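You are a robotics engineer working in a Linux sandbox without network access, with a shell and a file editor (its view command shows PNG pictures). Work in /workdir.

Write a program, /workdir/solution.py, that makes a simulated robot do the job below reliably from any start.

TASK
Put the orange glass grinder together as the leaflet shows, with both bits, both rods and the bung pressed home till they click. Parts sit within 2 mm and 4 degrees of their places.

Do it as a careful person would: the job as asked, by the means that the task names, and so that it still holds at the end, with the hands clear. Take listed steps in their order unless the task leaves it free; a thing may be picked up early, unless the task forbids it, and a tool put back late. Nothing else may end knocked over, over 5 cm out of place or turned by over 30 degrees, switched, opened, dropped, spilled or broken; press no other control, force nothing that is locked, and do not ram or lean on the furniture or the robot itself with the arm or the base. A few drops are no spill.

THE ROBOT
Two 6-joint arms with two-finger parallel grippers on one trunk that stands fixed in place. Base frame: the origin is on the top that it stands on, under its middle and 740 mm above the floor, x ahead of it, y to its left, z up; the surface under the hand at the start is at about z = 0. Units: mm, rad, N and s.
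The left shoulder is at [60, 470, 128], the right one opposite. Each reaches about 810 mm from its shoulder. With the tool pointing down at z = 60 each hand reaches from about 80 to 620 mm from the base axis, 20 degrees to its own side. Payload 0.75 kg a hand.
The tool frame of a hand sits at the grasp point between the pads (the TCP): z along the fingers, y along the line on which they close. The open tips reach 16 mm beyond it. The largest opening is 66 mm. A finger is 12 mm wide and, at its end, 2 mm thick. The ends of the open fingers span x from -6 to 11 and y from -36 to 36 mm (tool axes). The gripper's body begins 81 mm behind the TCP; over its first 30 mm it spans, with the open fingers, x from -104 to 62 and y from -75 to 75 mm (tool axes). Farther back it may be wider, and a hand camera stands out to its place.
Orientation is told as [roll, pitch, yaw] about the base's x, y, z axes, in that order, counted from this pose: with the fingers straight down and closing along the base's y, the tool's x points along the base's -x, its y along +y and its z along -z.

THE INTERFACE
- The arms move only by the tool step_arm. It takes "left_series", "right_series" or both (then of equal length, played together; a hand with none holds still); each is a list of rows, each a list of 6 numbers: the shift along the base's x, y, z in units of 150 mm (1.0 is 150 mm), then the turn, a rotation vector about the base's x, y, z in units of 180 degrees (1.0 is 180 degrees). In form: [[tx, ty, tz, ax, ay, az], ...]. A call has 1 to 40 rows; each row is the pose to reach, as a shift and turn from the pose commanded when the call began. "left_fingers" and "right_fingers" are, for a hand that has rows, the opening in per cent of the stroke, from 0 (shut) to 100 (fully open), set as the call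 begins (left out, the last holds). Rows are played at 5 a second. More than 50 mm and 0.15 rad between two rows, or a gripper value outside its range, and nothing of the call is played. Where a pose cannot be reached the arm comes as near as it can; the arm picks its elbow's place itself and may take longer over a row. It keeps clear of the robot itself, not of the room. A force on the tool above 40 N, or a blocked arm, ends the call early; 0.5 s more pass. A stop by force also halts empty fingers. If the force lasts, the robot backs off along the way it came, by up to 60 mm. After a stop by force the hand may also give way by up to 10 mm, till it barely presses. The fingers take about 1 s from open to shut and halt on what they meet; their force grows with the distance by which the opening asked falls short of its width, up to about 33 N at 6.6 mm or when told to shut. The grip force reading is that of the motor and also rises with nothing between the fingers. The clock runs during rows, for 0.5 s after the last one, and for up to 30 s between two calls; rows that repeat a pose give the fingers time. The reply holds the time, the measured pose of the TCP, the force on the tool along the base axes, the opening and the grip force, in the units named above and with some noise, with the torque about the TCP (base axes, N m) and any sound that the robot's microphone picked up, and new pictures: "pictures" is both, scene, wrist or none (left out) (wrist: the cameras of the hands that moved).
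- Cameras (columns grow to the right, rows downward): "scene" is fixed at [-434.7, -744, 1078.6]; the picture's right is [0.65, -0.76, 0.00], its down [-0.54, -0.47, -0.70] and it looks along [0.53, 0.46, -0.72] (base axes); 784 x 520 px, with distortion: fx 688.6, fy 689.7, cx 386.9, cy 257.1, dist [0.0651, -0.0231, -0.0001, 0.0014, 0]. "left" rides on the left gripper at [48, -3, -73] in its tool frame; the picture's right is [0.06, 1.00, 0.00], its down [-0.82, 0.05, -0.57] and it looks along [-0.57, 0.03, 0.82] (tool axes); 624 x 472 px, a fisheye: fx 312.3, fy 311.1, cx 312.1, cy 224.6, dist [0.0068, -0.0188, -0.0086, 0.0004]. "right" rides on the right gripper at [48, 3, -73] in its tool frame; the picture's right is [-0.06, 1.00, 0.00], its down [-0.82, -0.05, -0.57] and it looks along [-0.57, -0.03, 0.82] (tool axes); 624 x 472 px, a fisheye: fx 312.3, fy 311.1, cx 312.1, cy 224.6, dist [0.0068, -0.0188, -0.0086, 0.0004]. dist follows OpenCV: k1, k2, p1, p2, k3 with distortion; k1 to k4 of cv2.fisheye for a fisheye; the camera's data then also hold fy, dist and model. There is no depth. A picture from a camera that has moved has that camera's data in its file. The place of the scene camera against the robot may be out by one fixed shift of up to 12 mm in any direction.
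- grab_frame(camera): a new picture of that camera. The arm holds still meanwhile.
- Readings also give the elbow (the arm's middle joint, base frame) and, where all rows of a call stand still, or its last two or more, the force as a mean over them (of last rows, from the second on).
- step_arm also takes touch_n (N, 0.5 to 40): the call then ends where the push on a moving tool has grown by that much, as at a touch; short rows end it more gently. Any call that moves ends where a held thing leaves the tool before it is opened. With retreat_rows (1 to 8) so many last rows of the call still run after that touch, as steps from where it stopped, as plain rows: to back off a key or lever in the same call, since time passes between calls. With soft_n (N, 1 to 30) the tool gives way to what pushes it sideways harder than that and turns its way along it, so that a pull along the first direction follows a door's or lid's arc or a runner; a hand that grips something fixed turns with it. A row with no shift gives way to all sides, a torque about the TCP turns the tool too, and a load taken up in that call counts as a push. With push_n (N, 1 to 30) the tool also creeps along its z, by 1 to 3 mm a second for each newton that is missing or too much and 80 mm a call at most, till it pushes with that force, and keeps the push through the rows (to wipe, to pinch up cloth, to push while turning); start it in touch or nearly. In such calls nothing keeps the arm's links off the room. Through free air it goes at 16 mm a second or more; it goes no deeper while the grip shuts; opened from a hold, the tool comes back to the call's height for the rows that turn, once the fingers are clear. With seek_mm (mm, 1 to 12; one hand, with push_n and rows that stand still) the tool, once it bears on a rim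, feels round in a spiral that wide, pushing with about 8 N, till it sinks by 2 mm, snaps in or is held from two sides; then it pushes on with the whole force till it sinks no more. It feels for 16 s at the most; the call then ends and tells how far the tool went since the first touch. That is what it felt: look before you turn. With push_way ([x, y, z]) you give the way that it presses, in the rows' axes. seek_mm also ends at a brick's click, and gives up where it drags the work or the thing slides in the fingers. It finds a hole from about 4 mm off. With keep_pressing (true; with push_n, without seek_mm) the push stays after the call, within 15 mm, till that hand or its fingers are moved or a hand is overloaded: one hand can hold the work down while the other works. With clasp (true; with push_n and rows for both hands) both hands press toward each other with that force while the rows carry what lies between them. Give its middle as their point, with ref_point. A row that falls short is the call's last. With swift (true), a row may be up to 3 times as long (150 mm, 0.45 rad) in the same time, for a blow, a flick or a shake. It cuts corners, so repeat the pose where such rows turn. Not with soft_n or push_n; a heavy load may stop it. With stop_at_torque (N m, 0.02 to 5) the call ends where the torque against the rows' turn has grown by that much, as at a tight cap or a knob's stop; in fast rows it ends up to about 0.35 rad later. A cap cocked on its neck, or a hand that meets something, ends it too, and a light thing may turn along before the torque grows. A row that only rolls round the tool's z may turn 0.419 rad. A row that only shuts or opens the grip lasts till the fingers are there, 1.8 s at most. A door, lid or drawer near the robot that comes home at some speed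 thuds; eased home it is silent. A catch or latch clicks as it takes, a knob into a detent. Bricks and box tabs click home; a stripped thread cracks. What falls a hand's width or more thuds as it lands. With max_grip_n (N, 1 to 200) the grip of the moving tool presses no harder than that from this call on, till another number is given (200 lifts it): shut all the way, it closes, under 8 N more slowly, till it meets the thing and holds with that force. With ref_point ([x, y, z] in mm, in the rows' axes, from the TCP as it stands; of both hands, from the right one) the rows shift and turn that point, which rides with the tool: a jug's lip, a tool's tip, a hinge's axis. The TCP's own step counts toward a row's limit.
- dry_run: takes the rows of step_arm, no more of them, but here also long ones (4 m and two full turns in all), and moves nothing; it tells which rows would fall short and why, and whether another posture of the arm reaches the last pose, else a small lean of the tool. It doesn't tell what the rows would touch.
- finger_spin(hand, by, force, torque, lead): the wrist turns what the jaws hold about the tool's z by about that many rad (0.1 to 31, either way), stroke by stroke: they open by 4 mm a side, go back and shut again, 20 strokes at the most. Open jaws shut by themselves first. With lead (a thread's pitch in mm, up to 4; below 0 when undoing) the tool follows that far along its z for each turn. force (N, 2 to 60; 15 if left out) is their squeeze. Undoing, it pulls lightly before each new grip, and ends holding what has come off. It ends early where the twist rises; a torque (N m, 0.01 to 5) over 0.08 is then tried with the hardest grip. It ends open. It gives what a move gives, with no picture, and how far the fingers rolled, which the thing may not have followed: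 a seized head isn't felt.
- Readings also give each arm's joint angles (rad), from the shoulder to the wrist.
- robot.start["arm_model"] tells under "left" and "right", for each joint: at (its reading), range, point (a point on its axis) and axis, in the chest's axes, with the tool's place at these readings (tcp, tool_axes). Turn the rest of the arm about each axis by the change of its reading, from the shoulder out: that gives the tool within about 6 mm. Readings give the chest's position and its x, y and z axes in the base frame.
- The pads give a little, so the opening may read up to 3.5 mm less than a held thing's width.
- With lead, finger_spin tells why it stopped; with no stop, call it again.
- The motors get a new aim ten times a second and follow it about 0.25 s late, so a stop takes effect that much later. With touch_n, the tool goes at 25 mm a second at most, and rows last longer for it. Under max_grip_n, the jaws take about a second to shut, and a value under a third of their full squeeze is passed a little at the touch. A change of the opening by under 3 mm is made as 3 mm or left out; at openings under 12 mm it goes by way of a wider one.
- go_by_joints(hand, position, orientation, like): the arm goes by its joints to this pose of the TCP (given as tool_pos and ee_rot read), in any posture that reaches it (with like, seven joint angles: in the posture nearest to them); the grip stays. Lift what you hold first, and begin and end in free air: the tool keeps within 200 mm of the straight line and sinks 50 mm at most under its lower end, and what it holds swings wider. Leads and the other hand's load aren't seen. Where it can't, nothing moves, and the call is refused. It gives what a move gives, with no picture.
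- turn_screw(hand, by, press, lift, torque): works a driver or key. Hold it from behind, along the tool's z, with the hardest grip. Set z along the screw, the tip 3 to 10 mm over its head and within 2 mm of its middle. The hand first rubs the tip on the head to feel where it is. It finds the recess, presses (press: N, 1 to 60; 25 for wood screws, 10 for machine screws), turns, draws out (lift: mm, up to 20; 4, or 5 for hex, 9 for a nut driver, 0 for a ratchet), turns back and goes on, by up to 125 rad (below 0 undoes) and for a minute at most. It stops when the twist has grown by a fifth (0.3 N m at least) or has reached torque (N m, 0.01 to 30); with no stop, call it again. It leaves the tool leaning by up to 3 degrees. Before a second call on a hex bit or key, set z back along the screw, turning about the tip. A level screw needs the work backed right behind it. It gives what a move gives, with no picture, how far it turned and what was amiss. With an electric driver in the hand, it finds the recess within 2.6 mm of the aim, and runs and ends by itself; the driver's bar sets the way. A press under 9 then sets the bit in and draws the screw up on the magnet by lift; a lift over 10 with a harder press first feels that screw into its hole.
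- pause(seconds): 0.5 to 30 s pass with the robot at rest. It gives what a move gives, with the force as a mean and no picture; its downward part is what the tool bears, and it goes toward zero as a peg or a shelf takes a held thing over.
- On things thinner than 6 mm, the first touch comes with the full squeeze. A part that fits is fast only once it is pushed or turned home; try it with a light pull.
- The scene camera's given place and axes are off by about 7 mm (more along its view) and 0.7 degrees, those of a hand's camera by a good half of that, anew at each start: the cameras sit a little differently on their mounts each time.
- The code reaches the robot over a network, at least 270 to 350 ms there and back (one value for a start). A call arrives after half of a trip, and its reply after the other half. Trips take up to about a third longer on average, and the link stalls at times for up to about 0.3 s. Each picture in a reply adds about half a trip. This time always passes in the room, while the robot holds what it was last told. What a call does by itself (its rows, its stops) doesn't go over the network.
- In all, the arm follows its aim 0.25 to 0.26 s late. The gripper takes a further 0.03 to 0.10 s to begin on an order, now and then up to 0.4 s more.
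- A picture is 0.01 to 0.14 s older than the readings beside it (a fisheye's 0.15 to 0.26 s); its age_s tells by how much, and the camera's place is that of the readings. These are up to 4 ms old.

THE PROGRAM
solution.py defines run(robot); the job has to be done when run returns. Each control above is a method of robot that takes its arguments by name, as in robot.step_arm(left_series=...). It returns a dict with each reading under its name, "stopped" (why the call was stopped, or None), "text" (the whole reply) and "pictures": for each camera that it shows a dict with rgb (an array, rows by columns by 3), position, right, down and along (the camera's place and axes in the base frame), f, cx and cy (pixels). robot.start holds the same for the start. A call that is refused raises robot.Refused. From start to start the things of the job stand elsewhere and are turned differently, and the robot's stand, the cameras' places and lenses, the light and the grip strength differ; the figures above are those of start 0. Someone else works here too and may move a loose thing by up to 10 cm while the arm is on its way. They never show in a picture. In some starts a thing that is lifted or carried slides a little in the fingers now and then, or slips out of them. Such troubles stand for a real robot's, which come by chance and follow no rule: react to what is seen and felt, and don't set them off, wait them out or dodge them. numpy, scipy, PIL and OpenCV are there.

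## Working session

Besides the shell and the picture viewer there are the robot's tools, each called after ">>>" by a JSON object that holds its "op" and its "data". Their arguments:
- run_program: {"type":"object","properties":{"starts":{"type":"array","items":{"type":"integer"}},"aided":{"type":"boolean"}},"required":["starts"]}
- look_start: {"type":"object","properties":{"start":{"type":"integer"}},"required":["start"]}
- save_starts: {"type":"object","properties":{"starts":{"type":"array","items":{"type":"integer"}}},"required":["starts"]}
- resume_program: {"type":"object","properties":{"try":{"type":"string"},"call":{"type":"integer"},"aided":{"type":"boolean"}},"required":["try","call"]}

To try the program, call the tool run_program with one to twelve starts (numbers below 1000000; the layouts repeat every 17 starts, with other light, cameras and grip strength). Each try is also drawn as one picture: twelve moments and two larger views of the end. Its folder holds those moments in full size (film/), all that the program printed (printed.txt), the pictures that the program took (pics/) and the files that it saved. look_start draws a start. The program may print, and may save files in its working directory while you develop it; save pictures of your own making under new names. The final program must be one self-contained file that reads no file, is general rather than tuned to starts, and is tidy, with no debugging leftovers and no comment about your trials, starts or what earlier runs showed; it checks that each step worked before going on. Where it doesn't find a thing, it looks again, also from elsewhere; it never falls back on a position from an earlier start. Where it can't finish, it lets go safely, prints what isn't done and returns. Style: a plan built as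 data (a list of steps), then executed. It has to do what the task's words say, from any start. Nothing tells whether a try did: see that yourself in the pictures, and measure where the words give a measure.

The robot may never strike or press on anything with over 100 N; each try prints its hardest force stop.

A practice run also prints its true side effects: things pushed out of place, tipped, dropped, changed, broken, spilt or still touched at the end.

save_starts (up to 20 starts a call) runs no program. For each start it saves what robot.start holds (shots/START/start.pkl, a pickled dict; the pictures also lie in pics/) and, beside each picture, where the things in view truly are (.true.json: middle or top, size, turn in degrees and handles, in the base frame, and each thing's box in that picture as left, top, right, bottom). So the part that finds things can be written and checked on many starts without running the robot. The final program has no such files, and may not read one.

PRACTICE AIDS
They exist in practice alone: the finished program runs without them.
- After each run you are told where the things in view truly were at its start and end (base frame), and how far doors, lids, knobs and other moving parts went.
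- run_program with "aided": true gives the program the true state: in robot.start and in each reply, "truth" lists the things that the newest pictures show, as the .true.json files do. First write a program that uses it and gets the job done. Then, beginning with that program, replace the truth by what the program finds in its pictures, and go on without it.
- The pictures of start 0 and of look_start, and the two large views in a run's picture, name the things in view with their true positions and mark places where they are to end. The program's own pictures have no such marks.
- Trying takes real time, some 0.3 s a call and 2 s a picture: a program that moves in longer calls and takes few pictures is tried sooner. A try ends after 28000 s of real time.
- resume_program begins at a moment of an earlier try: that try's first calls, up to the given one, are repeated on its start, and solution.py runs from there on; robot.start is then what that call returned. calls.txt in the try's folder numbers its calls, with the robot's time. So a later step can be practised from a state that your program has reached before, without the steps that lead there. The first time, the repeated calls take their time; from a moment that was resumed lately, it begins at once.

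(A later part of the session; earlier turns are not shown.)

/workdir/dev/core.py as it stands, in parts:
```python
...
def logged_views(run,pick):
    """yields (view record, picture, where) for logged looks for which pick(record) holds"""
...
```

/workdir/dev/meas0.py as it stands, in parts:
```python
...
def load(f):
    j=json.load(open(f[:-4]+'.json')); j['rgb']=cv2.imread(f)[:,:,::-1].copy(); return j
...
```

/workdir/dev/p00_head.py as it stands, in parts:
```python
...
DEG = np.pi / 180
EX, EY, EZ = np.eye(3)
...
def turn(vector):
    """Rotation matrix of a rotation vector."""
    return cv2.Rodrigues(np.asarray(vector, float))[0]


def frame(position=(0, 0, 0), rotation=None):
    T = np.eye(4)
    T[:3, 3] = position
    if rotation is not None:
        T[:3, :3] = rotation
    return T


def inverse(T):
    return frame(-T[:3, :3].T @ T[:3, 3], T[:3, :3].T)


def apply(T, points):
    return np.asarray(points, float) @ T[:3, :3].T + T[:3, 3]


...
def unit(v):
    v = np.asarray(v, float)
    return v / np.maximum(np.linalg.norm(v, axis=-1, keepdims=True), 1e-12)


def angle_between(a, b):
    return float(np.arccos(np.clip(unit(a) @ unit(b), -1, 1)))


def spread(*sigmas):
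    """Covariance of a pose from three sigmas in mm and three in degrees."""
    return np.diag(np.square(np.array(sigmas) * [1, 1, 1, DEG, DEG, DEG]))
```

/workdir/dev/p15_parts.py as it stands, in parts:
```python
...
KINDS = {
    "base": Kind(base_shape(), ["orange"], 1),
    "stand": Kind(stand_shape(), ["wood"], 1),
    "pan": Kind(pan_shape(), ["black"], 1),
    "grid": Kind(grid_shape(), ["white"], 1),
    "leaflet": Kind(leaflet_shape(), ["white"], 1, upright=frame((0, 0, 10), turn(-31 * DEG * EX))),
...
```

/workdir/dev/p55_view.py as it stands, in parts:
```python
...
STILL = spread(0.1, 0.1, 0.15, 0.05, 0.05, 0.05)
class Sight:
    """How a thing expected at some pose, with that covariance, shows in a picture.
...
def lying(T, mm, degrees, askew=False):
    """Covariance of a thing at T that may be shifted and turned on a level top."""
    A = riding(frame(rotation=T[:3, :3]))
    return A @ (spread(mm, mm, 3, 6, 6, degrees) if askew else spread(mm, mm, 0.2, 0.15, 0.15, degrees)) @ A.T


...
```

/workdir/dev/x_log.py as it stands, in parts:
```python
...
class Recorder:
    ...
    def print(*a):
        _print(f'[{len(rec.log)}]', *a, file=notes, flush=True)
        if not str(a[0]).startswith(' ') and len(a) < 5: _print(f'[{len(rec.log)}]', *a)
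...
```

View /workdir/tmp/a.png

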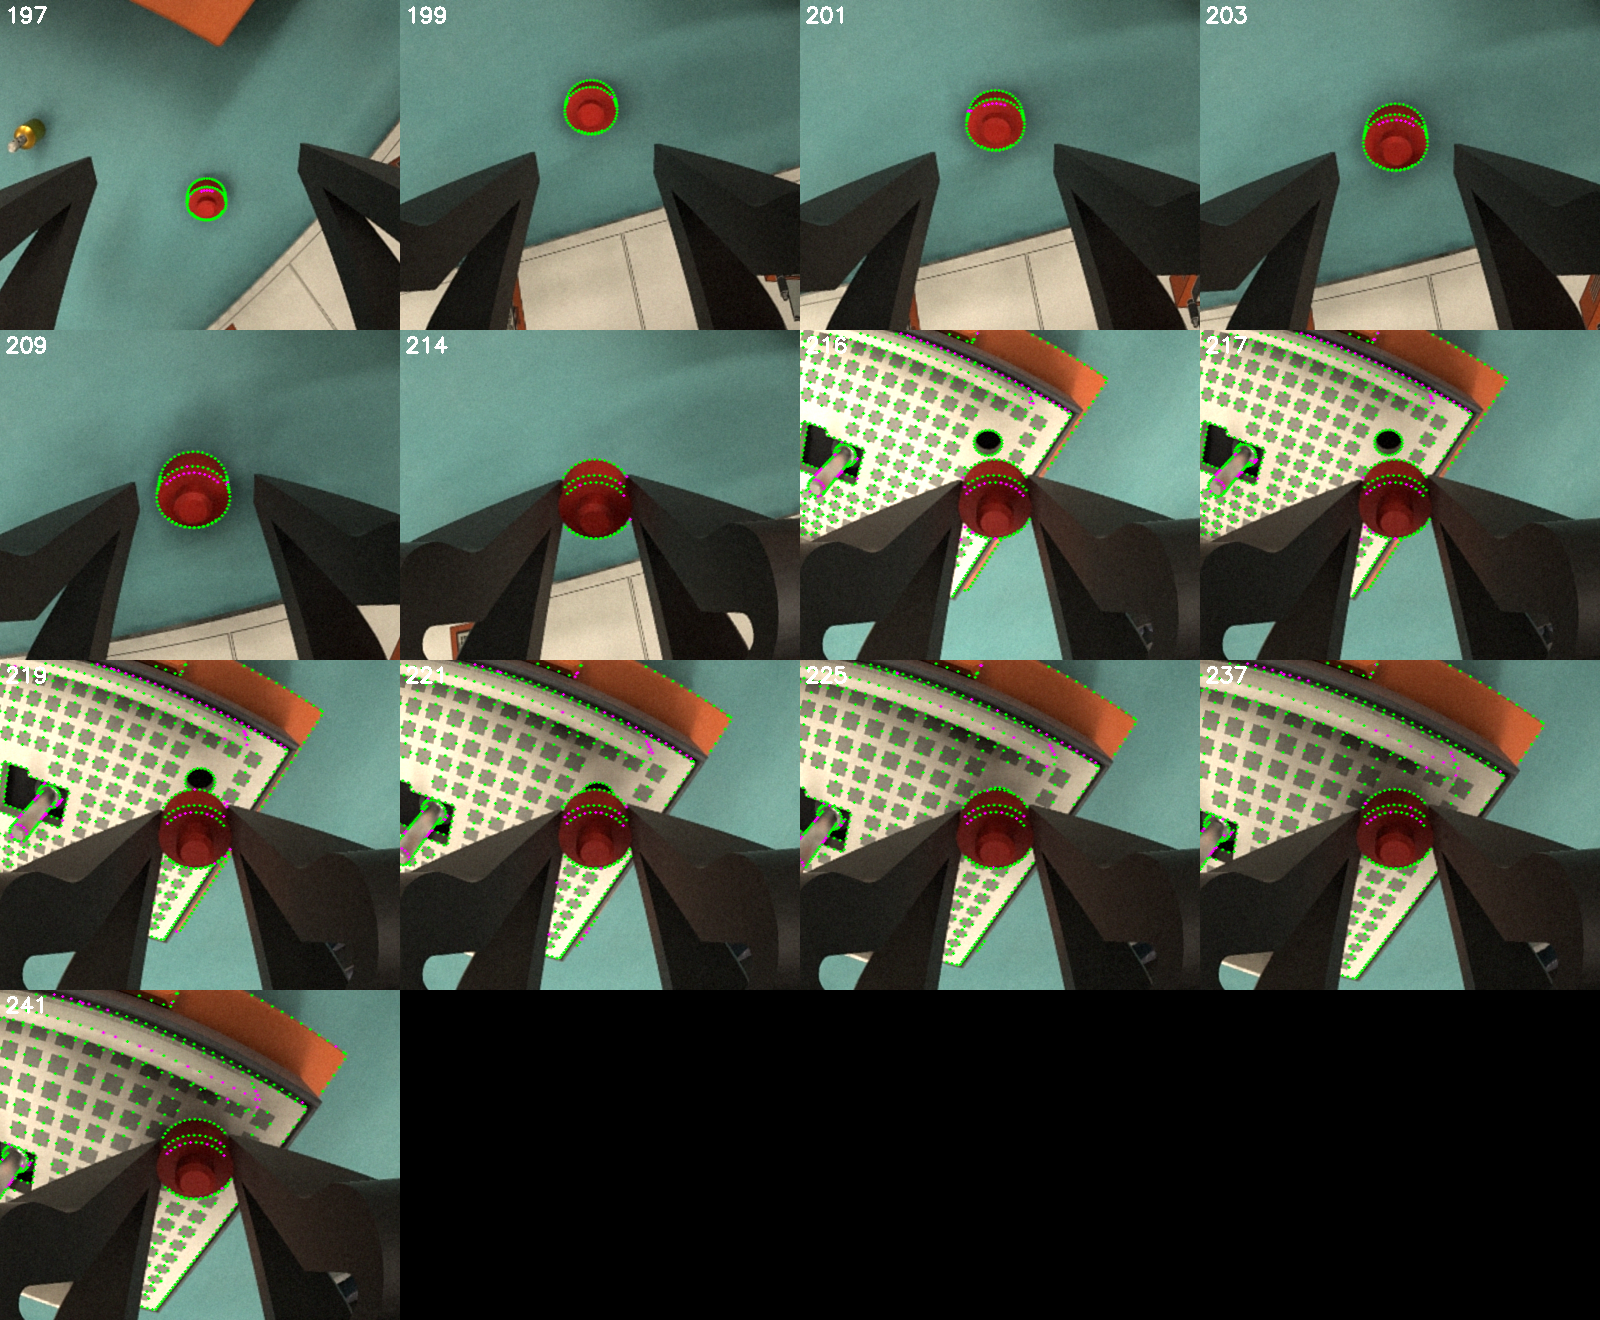

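```bash
cd /workdir/dev; export OMP_NUM_THREADS=1; cat > t_rest.py <<'EOF'
"""t_rest.py NAME MAX RUN... : the ratings of each rest in the logged looks that found the loose thing"""
from core import *
import sys,glob
name=sys.argv[1]; kind=KINDS[name]
for d in sorted(sum((glob.glob(f'/workdir/runs/{p}*') for p in sys.argv[3:]),[])):
    run=d.split('/')[-1]; cnt=0; L=pickle.load(open(d+'/log.pkl','rb'))['log']
    for v,p,W in logged_views(run,lambda v:not v['held'] and any(n['name']==name and n['ok'] for n in v['notes'])):
        if W[name][2,3]>40: continue
        cam=W[v['hand']+' camera']; c=apply(W[name],kind.middle); out=[]
        if not 100<np.linalg.norm(c-cam[:3,3])<260: continue
        cnt+=1
        if cnt>int(sys.argv[2]): break
        for rest in kind.rests:
            best=None
            for yaw in ([0] if abs(rest[2,2])>.99 and not kind.repeats else range(0,360,30)):
                T=frame(rotation=turn(EZ*yaw*DEG))@rest; ray=unit(c-cam[:3,3]); m=apply(T,kind.middle)
                T[:3,3]+=cam[:3,3]+ray*(m[2]-cam[2,3])/ray[2]-m
                class V: picture=p
                s=Sight(V,kind.shape,inverse(cam)@T,lying(T,3,10)+STILL+spread(.3,.3,1,.2,.2,.2),[])
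                if best is None or s.worth>best.worth: best=s
            out.append(f"{best.score:.2f}x{best.agreement:.2f} s{best.support:4.1f}/{best.fit.outline.weight.sum() if best.fit else 0:4.1f} m{best.merit:4.1f}")
        print(run,v['call'],f"d{np.linalg.norm(c-cam[:3,3]):.0f} a{angle_between(cam[:3,3]-c,EZ)/DEG:.0f}",' | '.join(out))
EOF
(python t_rest.py bung 16 034_start0 > /tmp/a.txt & python t_rest.py bung 3 033 032_start6 032_start7 030 > /tmp/b.txt; wait); cat /tmp/a.txt; echo; cat /tmp/b.txt
```

```text
034_start0 169 d161 a34 0.80x0.90 s51.1/63.6 m32.0 | 0.58x0.84 s26.4/45.4 m12.8 | 0.52x0.86 s29.9/57.1 m12.8 | 0.76x0.90 s45.4/60.1 m27.4
034_start0 171 d138 a22 0.79x0.89 s53.7/67.6 m33.4 | 0.65x0.88 s37.5/57.3 m20.3 | 0.40x0.86 s20.2/50.3 m 5.1 | 0.78x0.93 s54.1/69.5 m33.2
034_start0 173 d127 a22 0.79x0.84 s58.7/74.7 m36.3 | 0.65x0.82 s40.2/61.9 m21.6 | 0.37x0.80 s21.4/58.4 m 3.9 | 0.78x0.86 s59.1/76.2 m36.2
034_start0 175 d115 a25 0.81x0.81 s67.3/83.5 m42.3 | 0.62x0.83 s39.7/64.4 m20.4 | 0.38x0.77 s25.4/67.4 m 5.2 | 0.79x0.80 s64.9/82.3 m40.2
034_start0 182 d101 a30 0.80x0.85 s71.9/90.0 m44.9 | 0.59x0.82 s36.5/62.3 m17.8 | 0.41x0.84 s32.8/79.2 m 9.0 | 0.78x0.78 s68.2/87.5 m41.9
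034_start0 197 d182 a30 0.86x0.88 s46.3/54.0 m30.1 | 0.68x0.88 s27.8/41.2 m15.5 | 0.57x0.85 s27.4/48.3 m12.9 | 0.83x0.90 s42.2/51.0 m26.9
034_start0 199 d141 a20 0.87x0.85 s56.2/64.7 m36.8 | 0.61x0.85 s34.5/56.9 m17.5 | 0.41x0.84 s19.5/48.0 m 5.1 | 0.85x0.80 s57.3/67.1 m37.2
034_start0 201 d127 a23 0.81x0.81 s61.3/75.4 m38.6 | 0.61x0.81 s37.1/60.9 m18.8 | 0.38x0.82 s23.0/59.7 m 5.1 | 0.81x0.84 s61.3/75.5 m38.7
034_start0 203 d115 a26 0.79x0.71 s65.3/82.6 m40.5 | 0.64x0.71 s39.8/62.5 m21.0 | 0.42x0.73 s28.1/67.6 m 7.8 | 0.81x0.74 s65.8/81.6 m41.3
034_start0 209 d101 a30 0.77x0.67 s68.3/89.3 m41.5 | 0.59x0.65 s36.7/62.2 m18.0 | 0.42x0.64 s32.7/78.2 m 9.2 | 0.76x0.70 s65.4/86.1 m39.6
034_start0 289 d163 a35 0.82x0.92 s51.1/62.3 m32.4 | 0.65x0.79 s29.4/45.0 m15.9 | 0.51x0.85 s28.0/55.3 m11.4 | 0.83x0.90 s49.4/59.2 m31.6
034_start0 291 d130 a32 0.82x0.92 s65.1/79.7 m41.2 | 0.64x0.83 s34.9/54.9 m18.5 | 0.44x0.83 s32.4/73.9 m10.2 | 0.84x0.89 s64.1/76.1 m41.3
034_start0 293 d123 a35 0.81x0.92 s67.1/83.1 m42.2 | 0.63x0.81 s37.6/60.1 m19.5 | 0.44x0.85 s31.2/71.5 m 9.8 | 0.83x0.85 s66.3/79.9 m42.4
034_start0 295 d113 a38 0.80x0.86 s70.8/88.9 m44.2 | 0.68x0.84 s39.5/58.2 m22.1 | 0.45x0.84 s37.4/82.2 m12.7 | 0.83x0.86 s74.0/89.4 m47.2
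034_start0 302 d101 a45 0.75x0.74 s62.7/83.9 m37.6 | 0.53x0.68 s34.9/66.3 m15.0 | 0.41x0.69 s37.4/90.5 m10.2 | 0.82x0.69 s75.3/91.8 m47.8
034_start0 371 d163 a48 0.80x0.80 s46.6/58.4 m29.0 | 0.72x0.75 s32.5/45.1 m19.0 | 0.55x0.83 s35.9/65.2 m16.3 | 0.88x0.79 s53.4/60.9 m35.1

030_start0 170 d163 a34 0.82x0.86 s51.5/62.9 m32.7 | 0.64x0.78 s28.4/44.4 m15.0 | 0.52x0.77 s29.6/56.6 m12.6 | 0.78x0.81 s46.5/59.9 m28.6
030_start0 172 d138 a21 0.84x0.88 s56.1/66.7 m36.1 | 0.67x0.91 s38.5/57.5 m21.3 | 0.38x0.85 s19.7/52.0 m 4.1 | 0.78x0.92 s53.1/68.2 m32.6
030_start0 174 d127 a23 0.81x0.92 s61.5/75.7 m38.8 | 0.63x0.93 s38.6/61.6 m20.2 | 0.35x0.91 s20.9/60.5 m 2.8 | 0.78x0.91 s59.7/76.1 m36.8
030_start1 159 d161 a20 0.69x0.93 s39.2/56.5 m22.3 | 0.63x0.99 s30.8/48.6 m16.2 | 0.34x0.98 s13.7/39.7 m 1.8 | 0.59x0.93 s34.2/58.0 m16.8
030_start1 161 d139 a18 0.82x0.95 s52.7/64.0 m33.5 | 0.67x0.97 s37.4/56.3 m20.6 | 0.36x0.93 s18.5/50.8 m 3.2 | 0.76x0.98 s51.2/67.4 m31.0
030_start1 163 d131 a20 0.82x0.95 s56.0/68.6 m35.4 | 0.66x0.94 s38.6/58.4 m21.0 | 0.33x0.98 s18.3/55.2 m 1.7 | 0.76x1.00 s54.7/71.7 m33.2
030_start2 159 d162 a49 0.76x0.96 s44.0/58.2 m26.6 | 0.61x0.90 s28.3/46.6 m14.3 | 0.52x0.95 s32.2/62.2 m13.5 | 0.66x0.98 s40.6/62.0 m22.0
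030_start2 161 d147 a29 0.68x1.00 s46.9/68.9 m26.3 | 0.60x0.93 s28.9/48.3 m14.4 | 0.34x1.00 s21.1/61.8 m 2.5 | 0.65x0.99 s42.9/65.7 m23.1
030_start2 163 d137 a31 0.70x1.00 s52.3/74.9 m29.8 | 0.57x0.96 s29.4/51.9 m13.8 | 0.36x0.99 s24.4/67.6 m 4.1 | 0.67x1.00 s47.6/71.1 m26.3
030_start3 166 d161 a19 0.47x0.91 s25.7/55.1 m 9.1 | 0.64x0.94 s23.5/36.4 m12.5 | 0.85x0.96 s38.3/44.9 m24.8 | 0.41x0.92 s23.1/56.2 m 6.2
030_start3 168 d148 a4 0.28x0.81 s10.8/39.2 m-1.0 | 0.36x0.85 s19.1/53.0 m 3.2 | 0.67x0.96 s25.1/37.3 m13.9 | 0.28x0.83 s13.1/46.3 m-0.8
030_start3 170 d133 a4 0.31x0.77 s13.1/42.3 m 0.4 | 0.40x0.87 s22.4/56.0 m 5.6 | 0.75x1.00 s31.3/41.9 m18.7 | 0.27x0.78 s14.3/52.3 m-1.4
030_start4 176 d161 a35 0.79x0.95 s49.6/63.0 m30.7 | 0.51x0.99 s25.2/49.2 m10.5 | 0.52x0.94 s29.7/57.2 m12.6 | 0.68x0.98 s41.3/60.9 m23.0
030_start4 178 d134 a28 0.71x0.99 s53.6/75.1 m31.1 | 0.64x0.93 s33.0/51.8 m17.4 | 0.33x1.00 s21.0/63.8 m 1.9 | 0.67x1.00 s48.6/72.4 m26.9
030_start4 180 d125 a31 0.70x0.99 s57.0/81.1 m32.6 | 0.55x0.93 s31.2/56.4 m14.3 | 0.35x1.00 s24.7/71.1 m 3.4 | 0.64x1.00 s50.3/79.0 m26.6
030_start5 175 d214 a40 0.43x0.94 s20.2/47.5 m 6.0 | 0.68x0.95 s21.0/31.1 m11.7 | 0.81x1.00 s29.9/36.9 m18.8 | 0.46x0.94 s22.0/47.3 m 7.8
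030_start5 183 d183 a19 0.42x0.80 s21.4/50.5 m 6.3 | 0.60x0.89 s19.3/32.3 m 9.6 | 0.77x0.92 s26.5/34.3 m16.3 | 0.34x0.75 s16.8/49.9 m 1.8
030_start5 188 d158 a35 0.36x0.85 s22.9/63.1 m 4.0 | 0.61x0.96 s23.7/39.0 m12.0 | 0.84x0.89 s38.9/46.5 m24.9 | 0.36x0.79 s21.5/59.4 m 3.6
032_start6 248 d162 a19 0.81x0.96 s46.0/56.7 m29.0 | 0.64x0.98 s30.6/47.8 m16.2 | 0.40x0.93 s15.8/39.4 m 4.0 | 0.76x0.95 s44.1/58.0 m26.7
032_start6 250 d138 a19 0.83x0.97 s53.9/64.7 m34.5 | 0.61x0.96 s34.9/57.2 m17.8 | 0.35x0.91 s18.3/51.7 m 2.8 | 0.76x0.98 s51.7/67.9 m31.3
032_start6 252 d128 a20 0.82x0.91 s58.6/71.1 m37.2 | 0.62x0.92 s36.9/59.2 m19.1 | 0.35x0.88 s19.7/56.1 m 2.8 | 0.76x0.94 s56.3/73.8 m34.2
032_start7 193 d161 a34 0.80x0.77 s50.9/63.3 m31.9 | 0.56x0.76 s24.8/44.6 m11.4 | 0.49x0.77 s27.8/57.2 m10.6 | 0.74x0.81 s44.8/60.2 m26.8
032_start7 195 d146 a31 0.83x0.86 s58.0/70.0 m37.0 | 0.68x0.85 s32.9/48.5 m18.4 | 0.44x0.83 s27.7/62.8 m 8.9 | 0.77x0.87 s51.2/66.5 m31.2
032_start7 197 d135 a34 0.82x0.88 s61.1/74.9 m38.6 | 0.64x0.85 s34.1/53.4 m18.1 | 0.46x0.84 s31.2/67.3 m11.0 | 0.76x0.87 s55.7/73.0 m33.8
033_start10 183 d158 a36 0.84x0.88 s54.4/64.6 m35.0 | 0.54x0.92 s25.4/47.1 m11.3 | 0.53x0.94 s31.8/60.0 m13.8 | 0.75x0.95 s47.5/63.6 m28.4
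033_start10 185 d136 a32 0.84x0.93 s63.4/75.7 m40.7 | 0.61x0.92 s32.3/53.1 m16.3 | 0.48x0.90 s32.1/67.3 m11.9 | 0.76x0.95 s55.5/73.0 m33.6
033_start10 187 d123 a37 0.81x0.90 s67.6/83.6 m42.5 | 0.61x0.86 s36.4/59.5 m18.5 | 0.49x0.91 s37.3/76.7 m14.3 | 0.72x0.90 s58.8/81.6 m34.3
033_start11 152 d158 a35 0.80x0.96 s52.1/64.9 m32.6 | 0.56x0.89 s26.2/47.1 m12.1 | 0.49x0.98 s28.8/58.8 m11.2 | 0.75x1.00 s46.0/61.6 m27.5
033_start11 154 d136 a35 0.83x0.96 s63.3/76.3 m40.4 | 0.58x0.91 s31.7/54.7 m15.3 | 0.48x0.95 s32.9/68.2 m12.4 | 0.77x0.95 s56.7/73.7 m34.6
033_start11 156 d124 a39 0.82x0.96 s67.7/82.1 m43.1 | 0.63x0.92 s38.1/60.5 m19.9 | 0.48x0.89 s36.9/76.3 m14.0 | 0.77x0.90 s66.1/85.7 m40.4
033_start12 154 d163 a19 0.81x0.95 s45.1/56.0 m28.3 | 0.63x0.92 s30.1/47.4 m15.8 | 0.40x0.93 s15.7/38.9 m 4.0 | 0.74x1.00 s42.7/57.7 m25.4
033_start12 156 d131 a23 0.76x1.00 s55.1/72.7 m33.3 | 0.62x0.96 s35.9/57.6 m18.6 | 0.35x0.97 s20.7/58.8 m 3.1 | 0.71x0.99 s51.3/71.9 m29.7
033_start12 158 d119 a25 0.79x0.96 s64.5/82.1 m39.9 | 0.60x0.96 s37.0/61.9 m18.5 | 0.36x0.87 s23.6/66.0 m 3.8 | 0.75x0.95 s60.8/81.0 m36.6
033_start13 161 d162 a20 0.76x0.97 s43.5/57.0 m26.4 | 0.66x0.95 s31.5/48.0 m17.2 | 0.38x0.92 s15.2/40.2 m 3.2 | 0.70x0.95 s41.0/58.3 m23.5
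033_start13 163 d133 a40 0.79x0.98 s61.3/77.8 m38.0 | 0.64x0.89 s37.2/58.5 m19.7 | 0.46x0.97 s32.1/70.4 m11.0 | 0.74x0.93 s58.6/79.1 m34.9
033_start13 165 d124 a42 0.76x0.98 s60.4/79.1 m36.7 | 0.55x0.90 s34.5/62.3 m15.8 | 0.49x0.97 s37.5/77.2 m14.4 | 0.71x0.93 s59.9/83.9 m34.7
033_start8 195 d156 a21 0.81x0.91 s48.0/59.6 m30.1 | 0.63x0.95 s31.7/50.2 m16.7 | 0.40x0.92 s17.0/42.8 m 4.2 | 0.73x0.95 s44.0/60.5 m25.8
033_start8 197 d136 a29 0.71x1.00 s53.1/74.8 m30.7 | 0.64x0.92 s33.2/52.3 m17.5 | 0.34x0.97 s21.9/65.3 m 2.3 | 0.67x1.00 s48.2/71.6 m26.7
033_start8 199 d126 a31 0.72x0.99 s57.9/80.4 m33.7 | 0.63x0.92 s36.2/57.1 m19.1 | 0.35x0.99 s25.3/73.3 m 3.4 | 0.68x1.00 s53.4/78.4 m29.8
033_start9 164 d163 a35 0.79x0.95 s49.2/62.4 m30.5 | 0.63x0.98 s28.6/45.5 m14.9 | 0.50x0.94 s28.4/57.2 m11.3 | 0.72x1.00 s43.8/60.8 m25.6
033_start9 168 d158 a65 0.41x0.77 s18.8/46.3 m 4.9 | 0.44x0.90 s17.3/39.1 m 5.5 | 0.82x0.90 s33.1/40.3 m21.0 | 0.39x0.88 s19.6/49.8 m 4.6
033_start9 170 d203 a34 0.52x0.89 s24.7/47.7 m10.4 | 0.70x0.91 s20.0/28.5 m11.5 | 0.85x0.94 s35.7/41.8 m23.1 | 0.48x0.92 s21.6/45.2 m 8.1
```

```bash
cd /workdir/dev; export OMP_NUM_THREADS=1; python zm.py bung 40 034_start0:197 034_start0:199 034_start0:203 034_start0:289 034_start0:295 034_start0:371 034_start0:169 034_start0:175 030_start3:166 030_start5:188; cat zm.py
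```

```text
"""zm.py THING HALF RUN:CALL... : enlarged crops round a thing with the fitted edge points"""
from core import *
import sys
name,half=sys.argv[1],float(sys.argv[2]); ims=[]; cache={}
for a in sys.argv[3:]:
    run,c=a.split(':'); c=int(c)
    if run not in cache: cache={run:pickle.load(open(f'/workdir/runs/{run}/log.pkl','rb'))}
    L=cache[run]; v=[v for v in L['views'] if v['call']==c][0]; n=[n for n in v['notes'] if n['name']==name][-1]
    im=cv2.convertScaleAbs(cv2.imdecode(L['log'][c-1][2]['pictures'][v['hand']]['rgb'],1)[:,:,::-1],alpha=1.5)
    mid=(n['px'].min(0)+n['px'].max(0))/2; S=620; k=S/2/half; im=crop(im,mid,half,S)
    for p,m in zip(n['px'],n['merit']):
        q=(p-mid)*k+S/2; cv2.circle(im,(int(q[0]*8),int(q[1]*8)),12,(0,255,0) if m>.3 else (255,0,255),-1,cv2.LINE_AA,3)
    cv2.putText(im,a,(5,22),0,.6,(255,255,255),2); ims.append(im)
cv2.imwrite('/workdir/tmp/a.png',grid_(ims,3))
```

View /workdir/tmp/a.png

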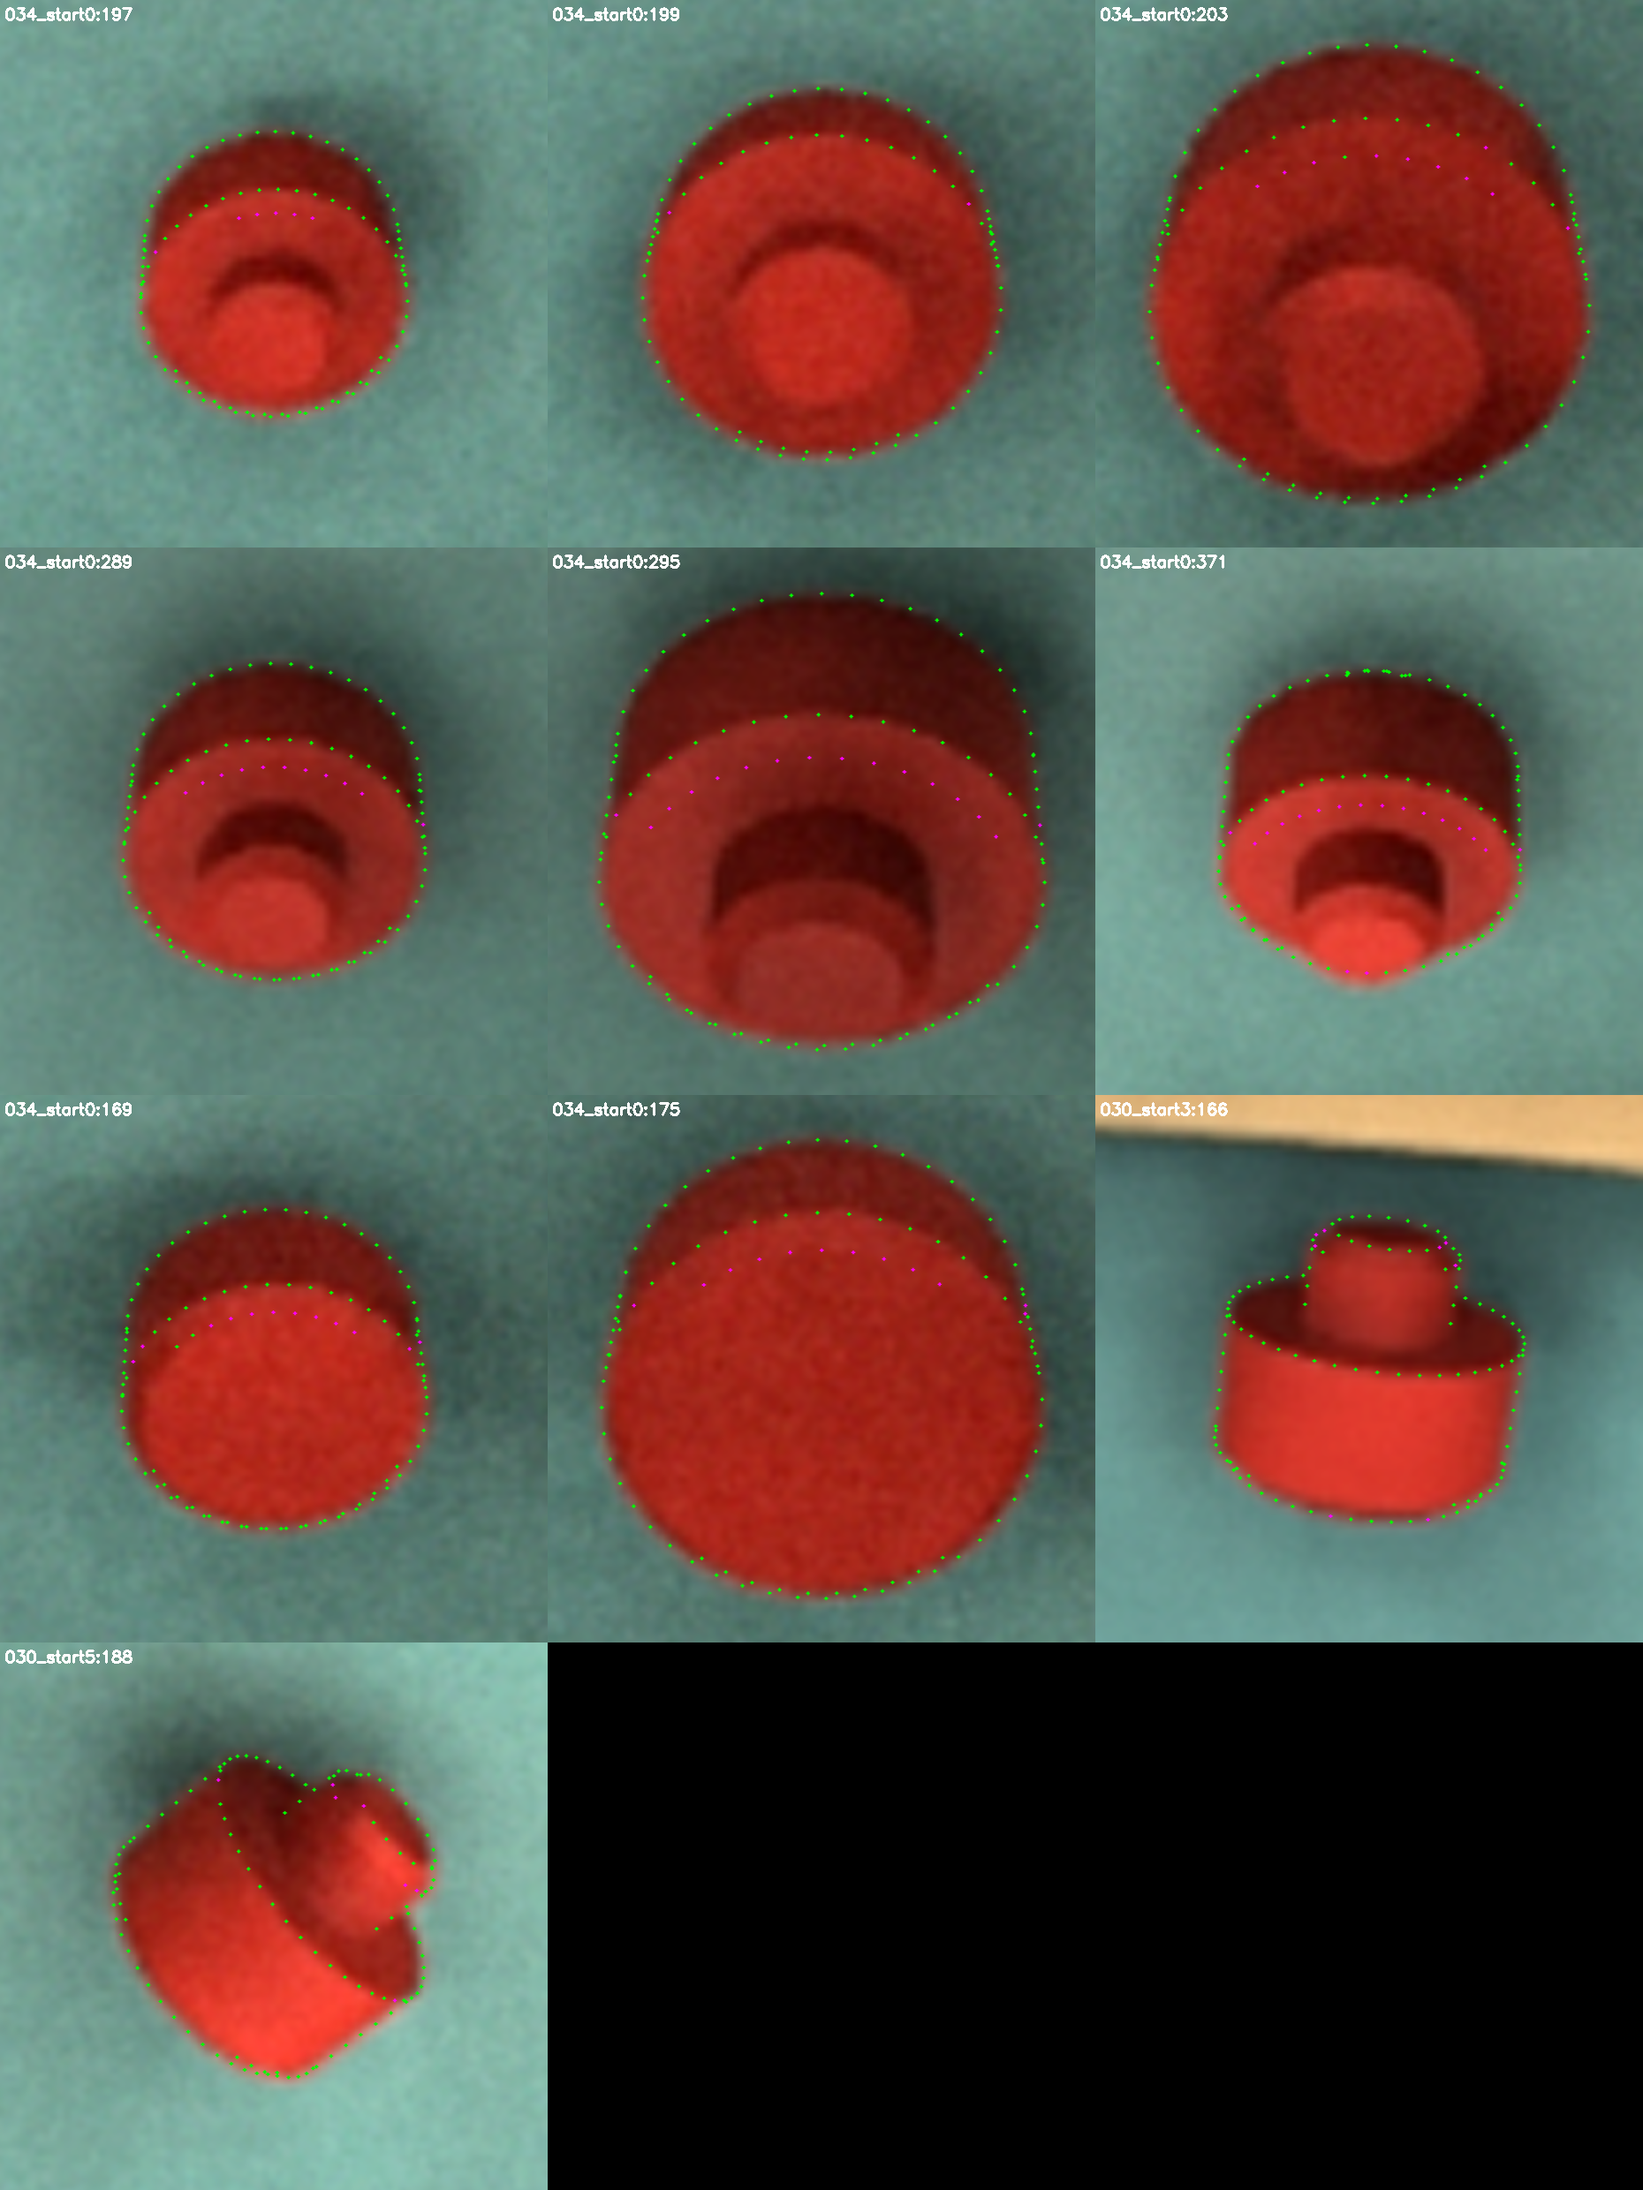

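```bash
cd /workdir/dev; export OMP_NUM_THREADS=1; cat cl.py | head -20; python - <<'EOF'
import pickle
L=pickle.load(open('/workdir/runs/034_start2/log.pkl','rb'))
for n,k,r in L['log'][600:606]:
    if n=='grab_frame': print(r['truth']); break
EOF
```

```text
"""cl.py RUN FIRST LAST [THING]: calls with readings"""
from core import *
import sys
L=pickle.load(open(f'/workdir/runs/{sys.argv[1]}/log.pkl','rb')); a,b=int(sys.argv[2]),int(sys.argv[3])
for i,(n,k,r) in enumerate(L['log'],1):
    if a<=i<=b:
        if n=='grab_frame':
            tr={TRUE.get(t['name'],t['name']):t for t in r.get('truth',[])}
            print(i,'look',*[f"{m} {tr[m]['centre']} {tr[m]['yaw']}/{tr[m]['tilt']}" for m in sys.argv[4:] if m in tr]); continue
        h=k.get('hand') or ('left' if 'left_series' in k else 'right'); s=np.array(k.get(h+'_series',[[0]*6]))
        print(i,n[:4],h[0],len(s),(s[-1,:3]*150).round(1),'f',k.get(h+'_fingers'),'pos',r[h+'_tool_pos'],'F',r[h+'_force'],'w',r[h+'_grip_width'],r['stopped'] or '',re.findall('heard:.*',r['text']))
[{'name': 'grinder motor base', 'centre': [194.0, -37.0, 63.0], 'size': [170.0, 190.0, 126.0], 'yaw': -91.0, 'tilt': 0, 'foot_top_z': [0.0, 126.0]}, {'name': 'grinder water pan', 'centre': [179.0, -37.0, 85.0], 'size': [136.0, 136.0, 26.0], 'yaw': -92.0, 'tilt': 0, 'foot_top_z': [72.0, 98.0]}, {'name': 'grinder work grid', 'centre': [178.0, -36.0, 103.0], 'size': [129.0, 129.0, 23.0], 'yaw': -91.0, 'tilt': 0, 'foot_top_z': [91.0, 114.0]}, {'name': 'wick sponge', 'centre': [216.0, -37.0, 99.0], 'size': [26.0, 13.0, 46.0], 'yaw': 89.0, 'tilt': 0, 'foot_top_z': [76.0, 122.0]}, {'name': 'splash shield', 'centre': [343.0, 320.0, 69.0], 'size': [138.0, 18.0, 102.0], 'yaw': -84.0, 'tilt': 0, 'foot_top_z': [18.0, 120.0]}, {'name': 'small grinding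 bit', 'centre': [199.0, -38.0, 131.0], 'size': [14.0, 14.0, 29.0], 'yaw': -15.0, 'tilt': 0, 'foot_top_z': [116.0, 145.0]}, {'name': 'filler bung', 'centre': [138.0, -72.0, 101.0], 'size': [22.0, 22.0, 19.0], 'yaw': 19.0, 'tilt': 0, 'foot_top_z': [91.0, 110.0]}, {'name': 'shield rod', 'centre': [355.0, 201.0, 42.0], 'size': [16.0, 16.0, 75.0], 'yaw': -84.0, 'tilt': 0, 'foot_top_z': [4.0, 79.0]}, {'name': 'shield rod', 'centre': [308.0, 68.0, 7.0], 'size': [16.0, 16.0, 75.0], 'yaw': -135.0, 'tilt': 94, 'foot_top_z': [-4.0, 18.0]}, {'name': 'draining stand', 'centre': [351.0, 241.0, 16.0], 'size': [340.0, 60.0, 32.0], 'yaw': -84.0, 'tilt': 0, 'foot_top_z': [0.0, 32.0]}, {'name': 'grinder leaflet', 'centre': [550.0, -119.0, 133.0], 'size': [420.0, 193.0, 265.0], 'yaw': -93.0, 'tilt': 0, 'foot_top_z': [0.0, 265.0]}]
```

```bash
cd /workdir/dev; ls; cat mk.sh; wc -l p??_*.py
```

```text
an1.py
an_end.py
an_pan.py
an_press.py
an_sw.py
an_xy.py
cl.py
col.py
core.py
cu.py
dbg1.py
dbg2.py
dbg3.py
dbg4.py
e1.py
e2.py
e3.py
e4.py
e5.py
e6.py
e_.py
ed.py
fake.py
fing.pkl
fing0.py
fing1.py
fing2.py
fing3.py
fits0.pkl
hv.py
id1.py
id2.py
id3.py
id4.py
id5.py
id6.pkl
id6.py
id7.py
jl.py
js.py
k1.py
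k2.py
k3.py
k4.py
kcal.py
kcal2.py
kin.py
kobs.pkl
lib0.py
lk.py
lt.py
meas0.py
meas1.py
meas2.py
mk.sh
old17
old21
old24
old28
old29
old30
p00_head.py
p10_shape.py
p15_parts.py
p20_picture.py
p30_hand.py
p40_arm.py
p50_belief.py
p55_view.py
p60_room.py
p70_rig.py
p75_grips.py
p80_job.py
prof.py
replay0.py
replay1.py
replay2.py
rp.py
sc.py
st.py
sv.py
t1.py
t2.py
t3.py
t_alias.py
t_all.py
t_bits.py
t_c.py
t_case.py
t_hand.py
t_held.py
t_held2.py
t_lying.py
t_plan.py
t_rest.py
t_seat.py
t_track.py
tg.py
tr.py
view.py
x_drop.py
x_id.py
x_id2.py
x_k.py
x_level.py
x_log.py
x_rig.py
zm.py
#!/bin/bash
cd /workdir/dev; cat p[0-9][0-9]_*.py "$@" > /workdir/solution.py
    72 p00_head.py
   154 p10_shape.py
   171 p15_parts.py
   257 p20_picture.py
    42 p30_hand.py
   157 p40_arm.py
   127 p50_belief.py
   253 p55_view.py
   111 p60_room.py
   274 p70_rig.py
   104 p75_grips.py
   468 p80_job.py
  2190 total
```

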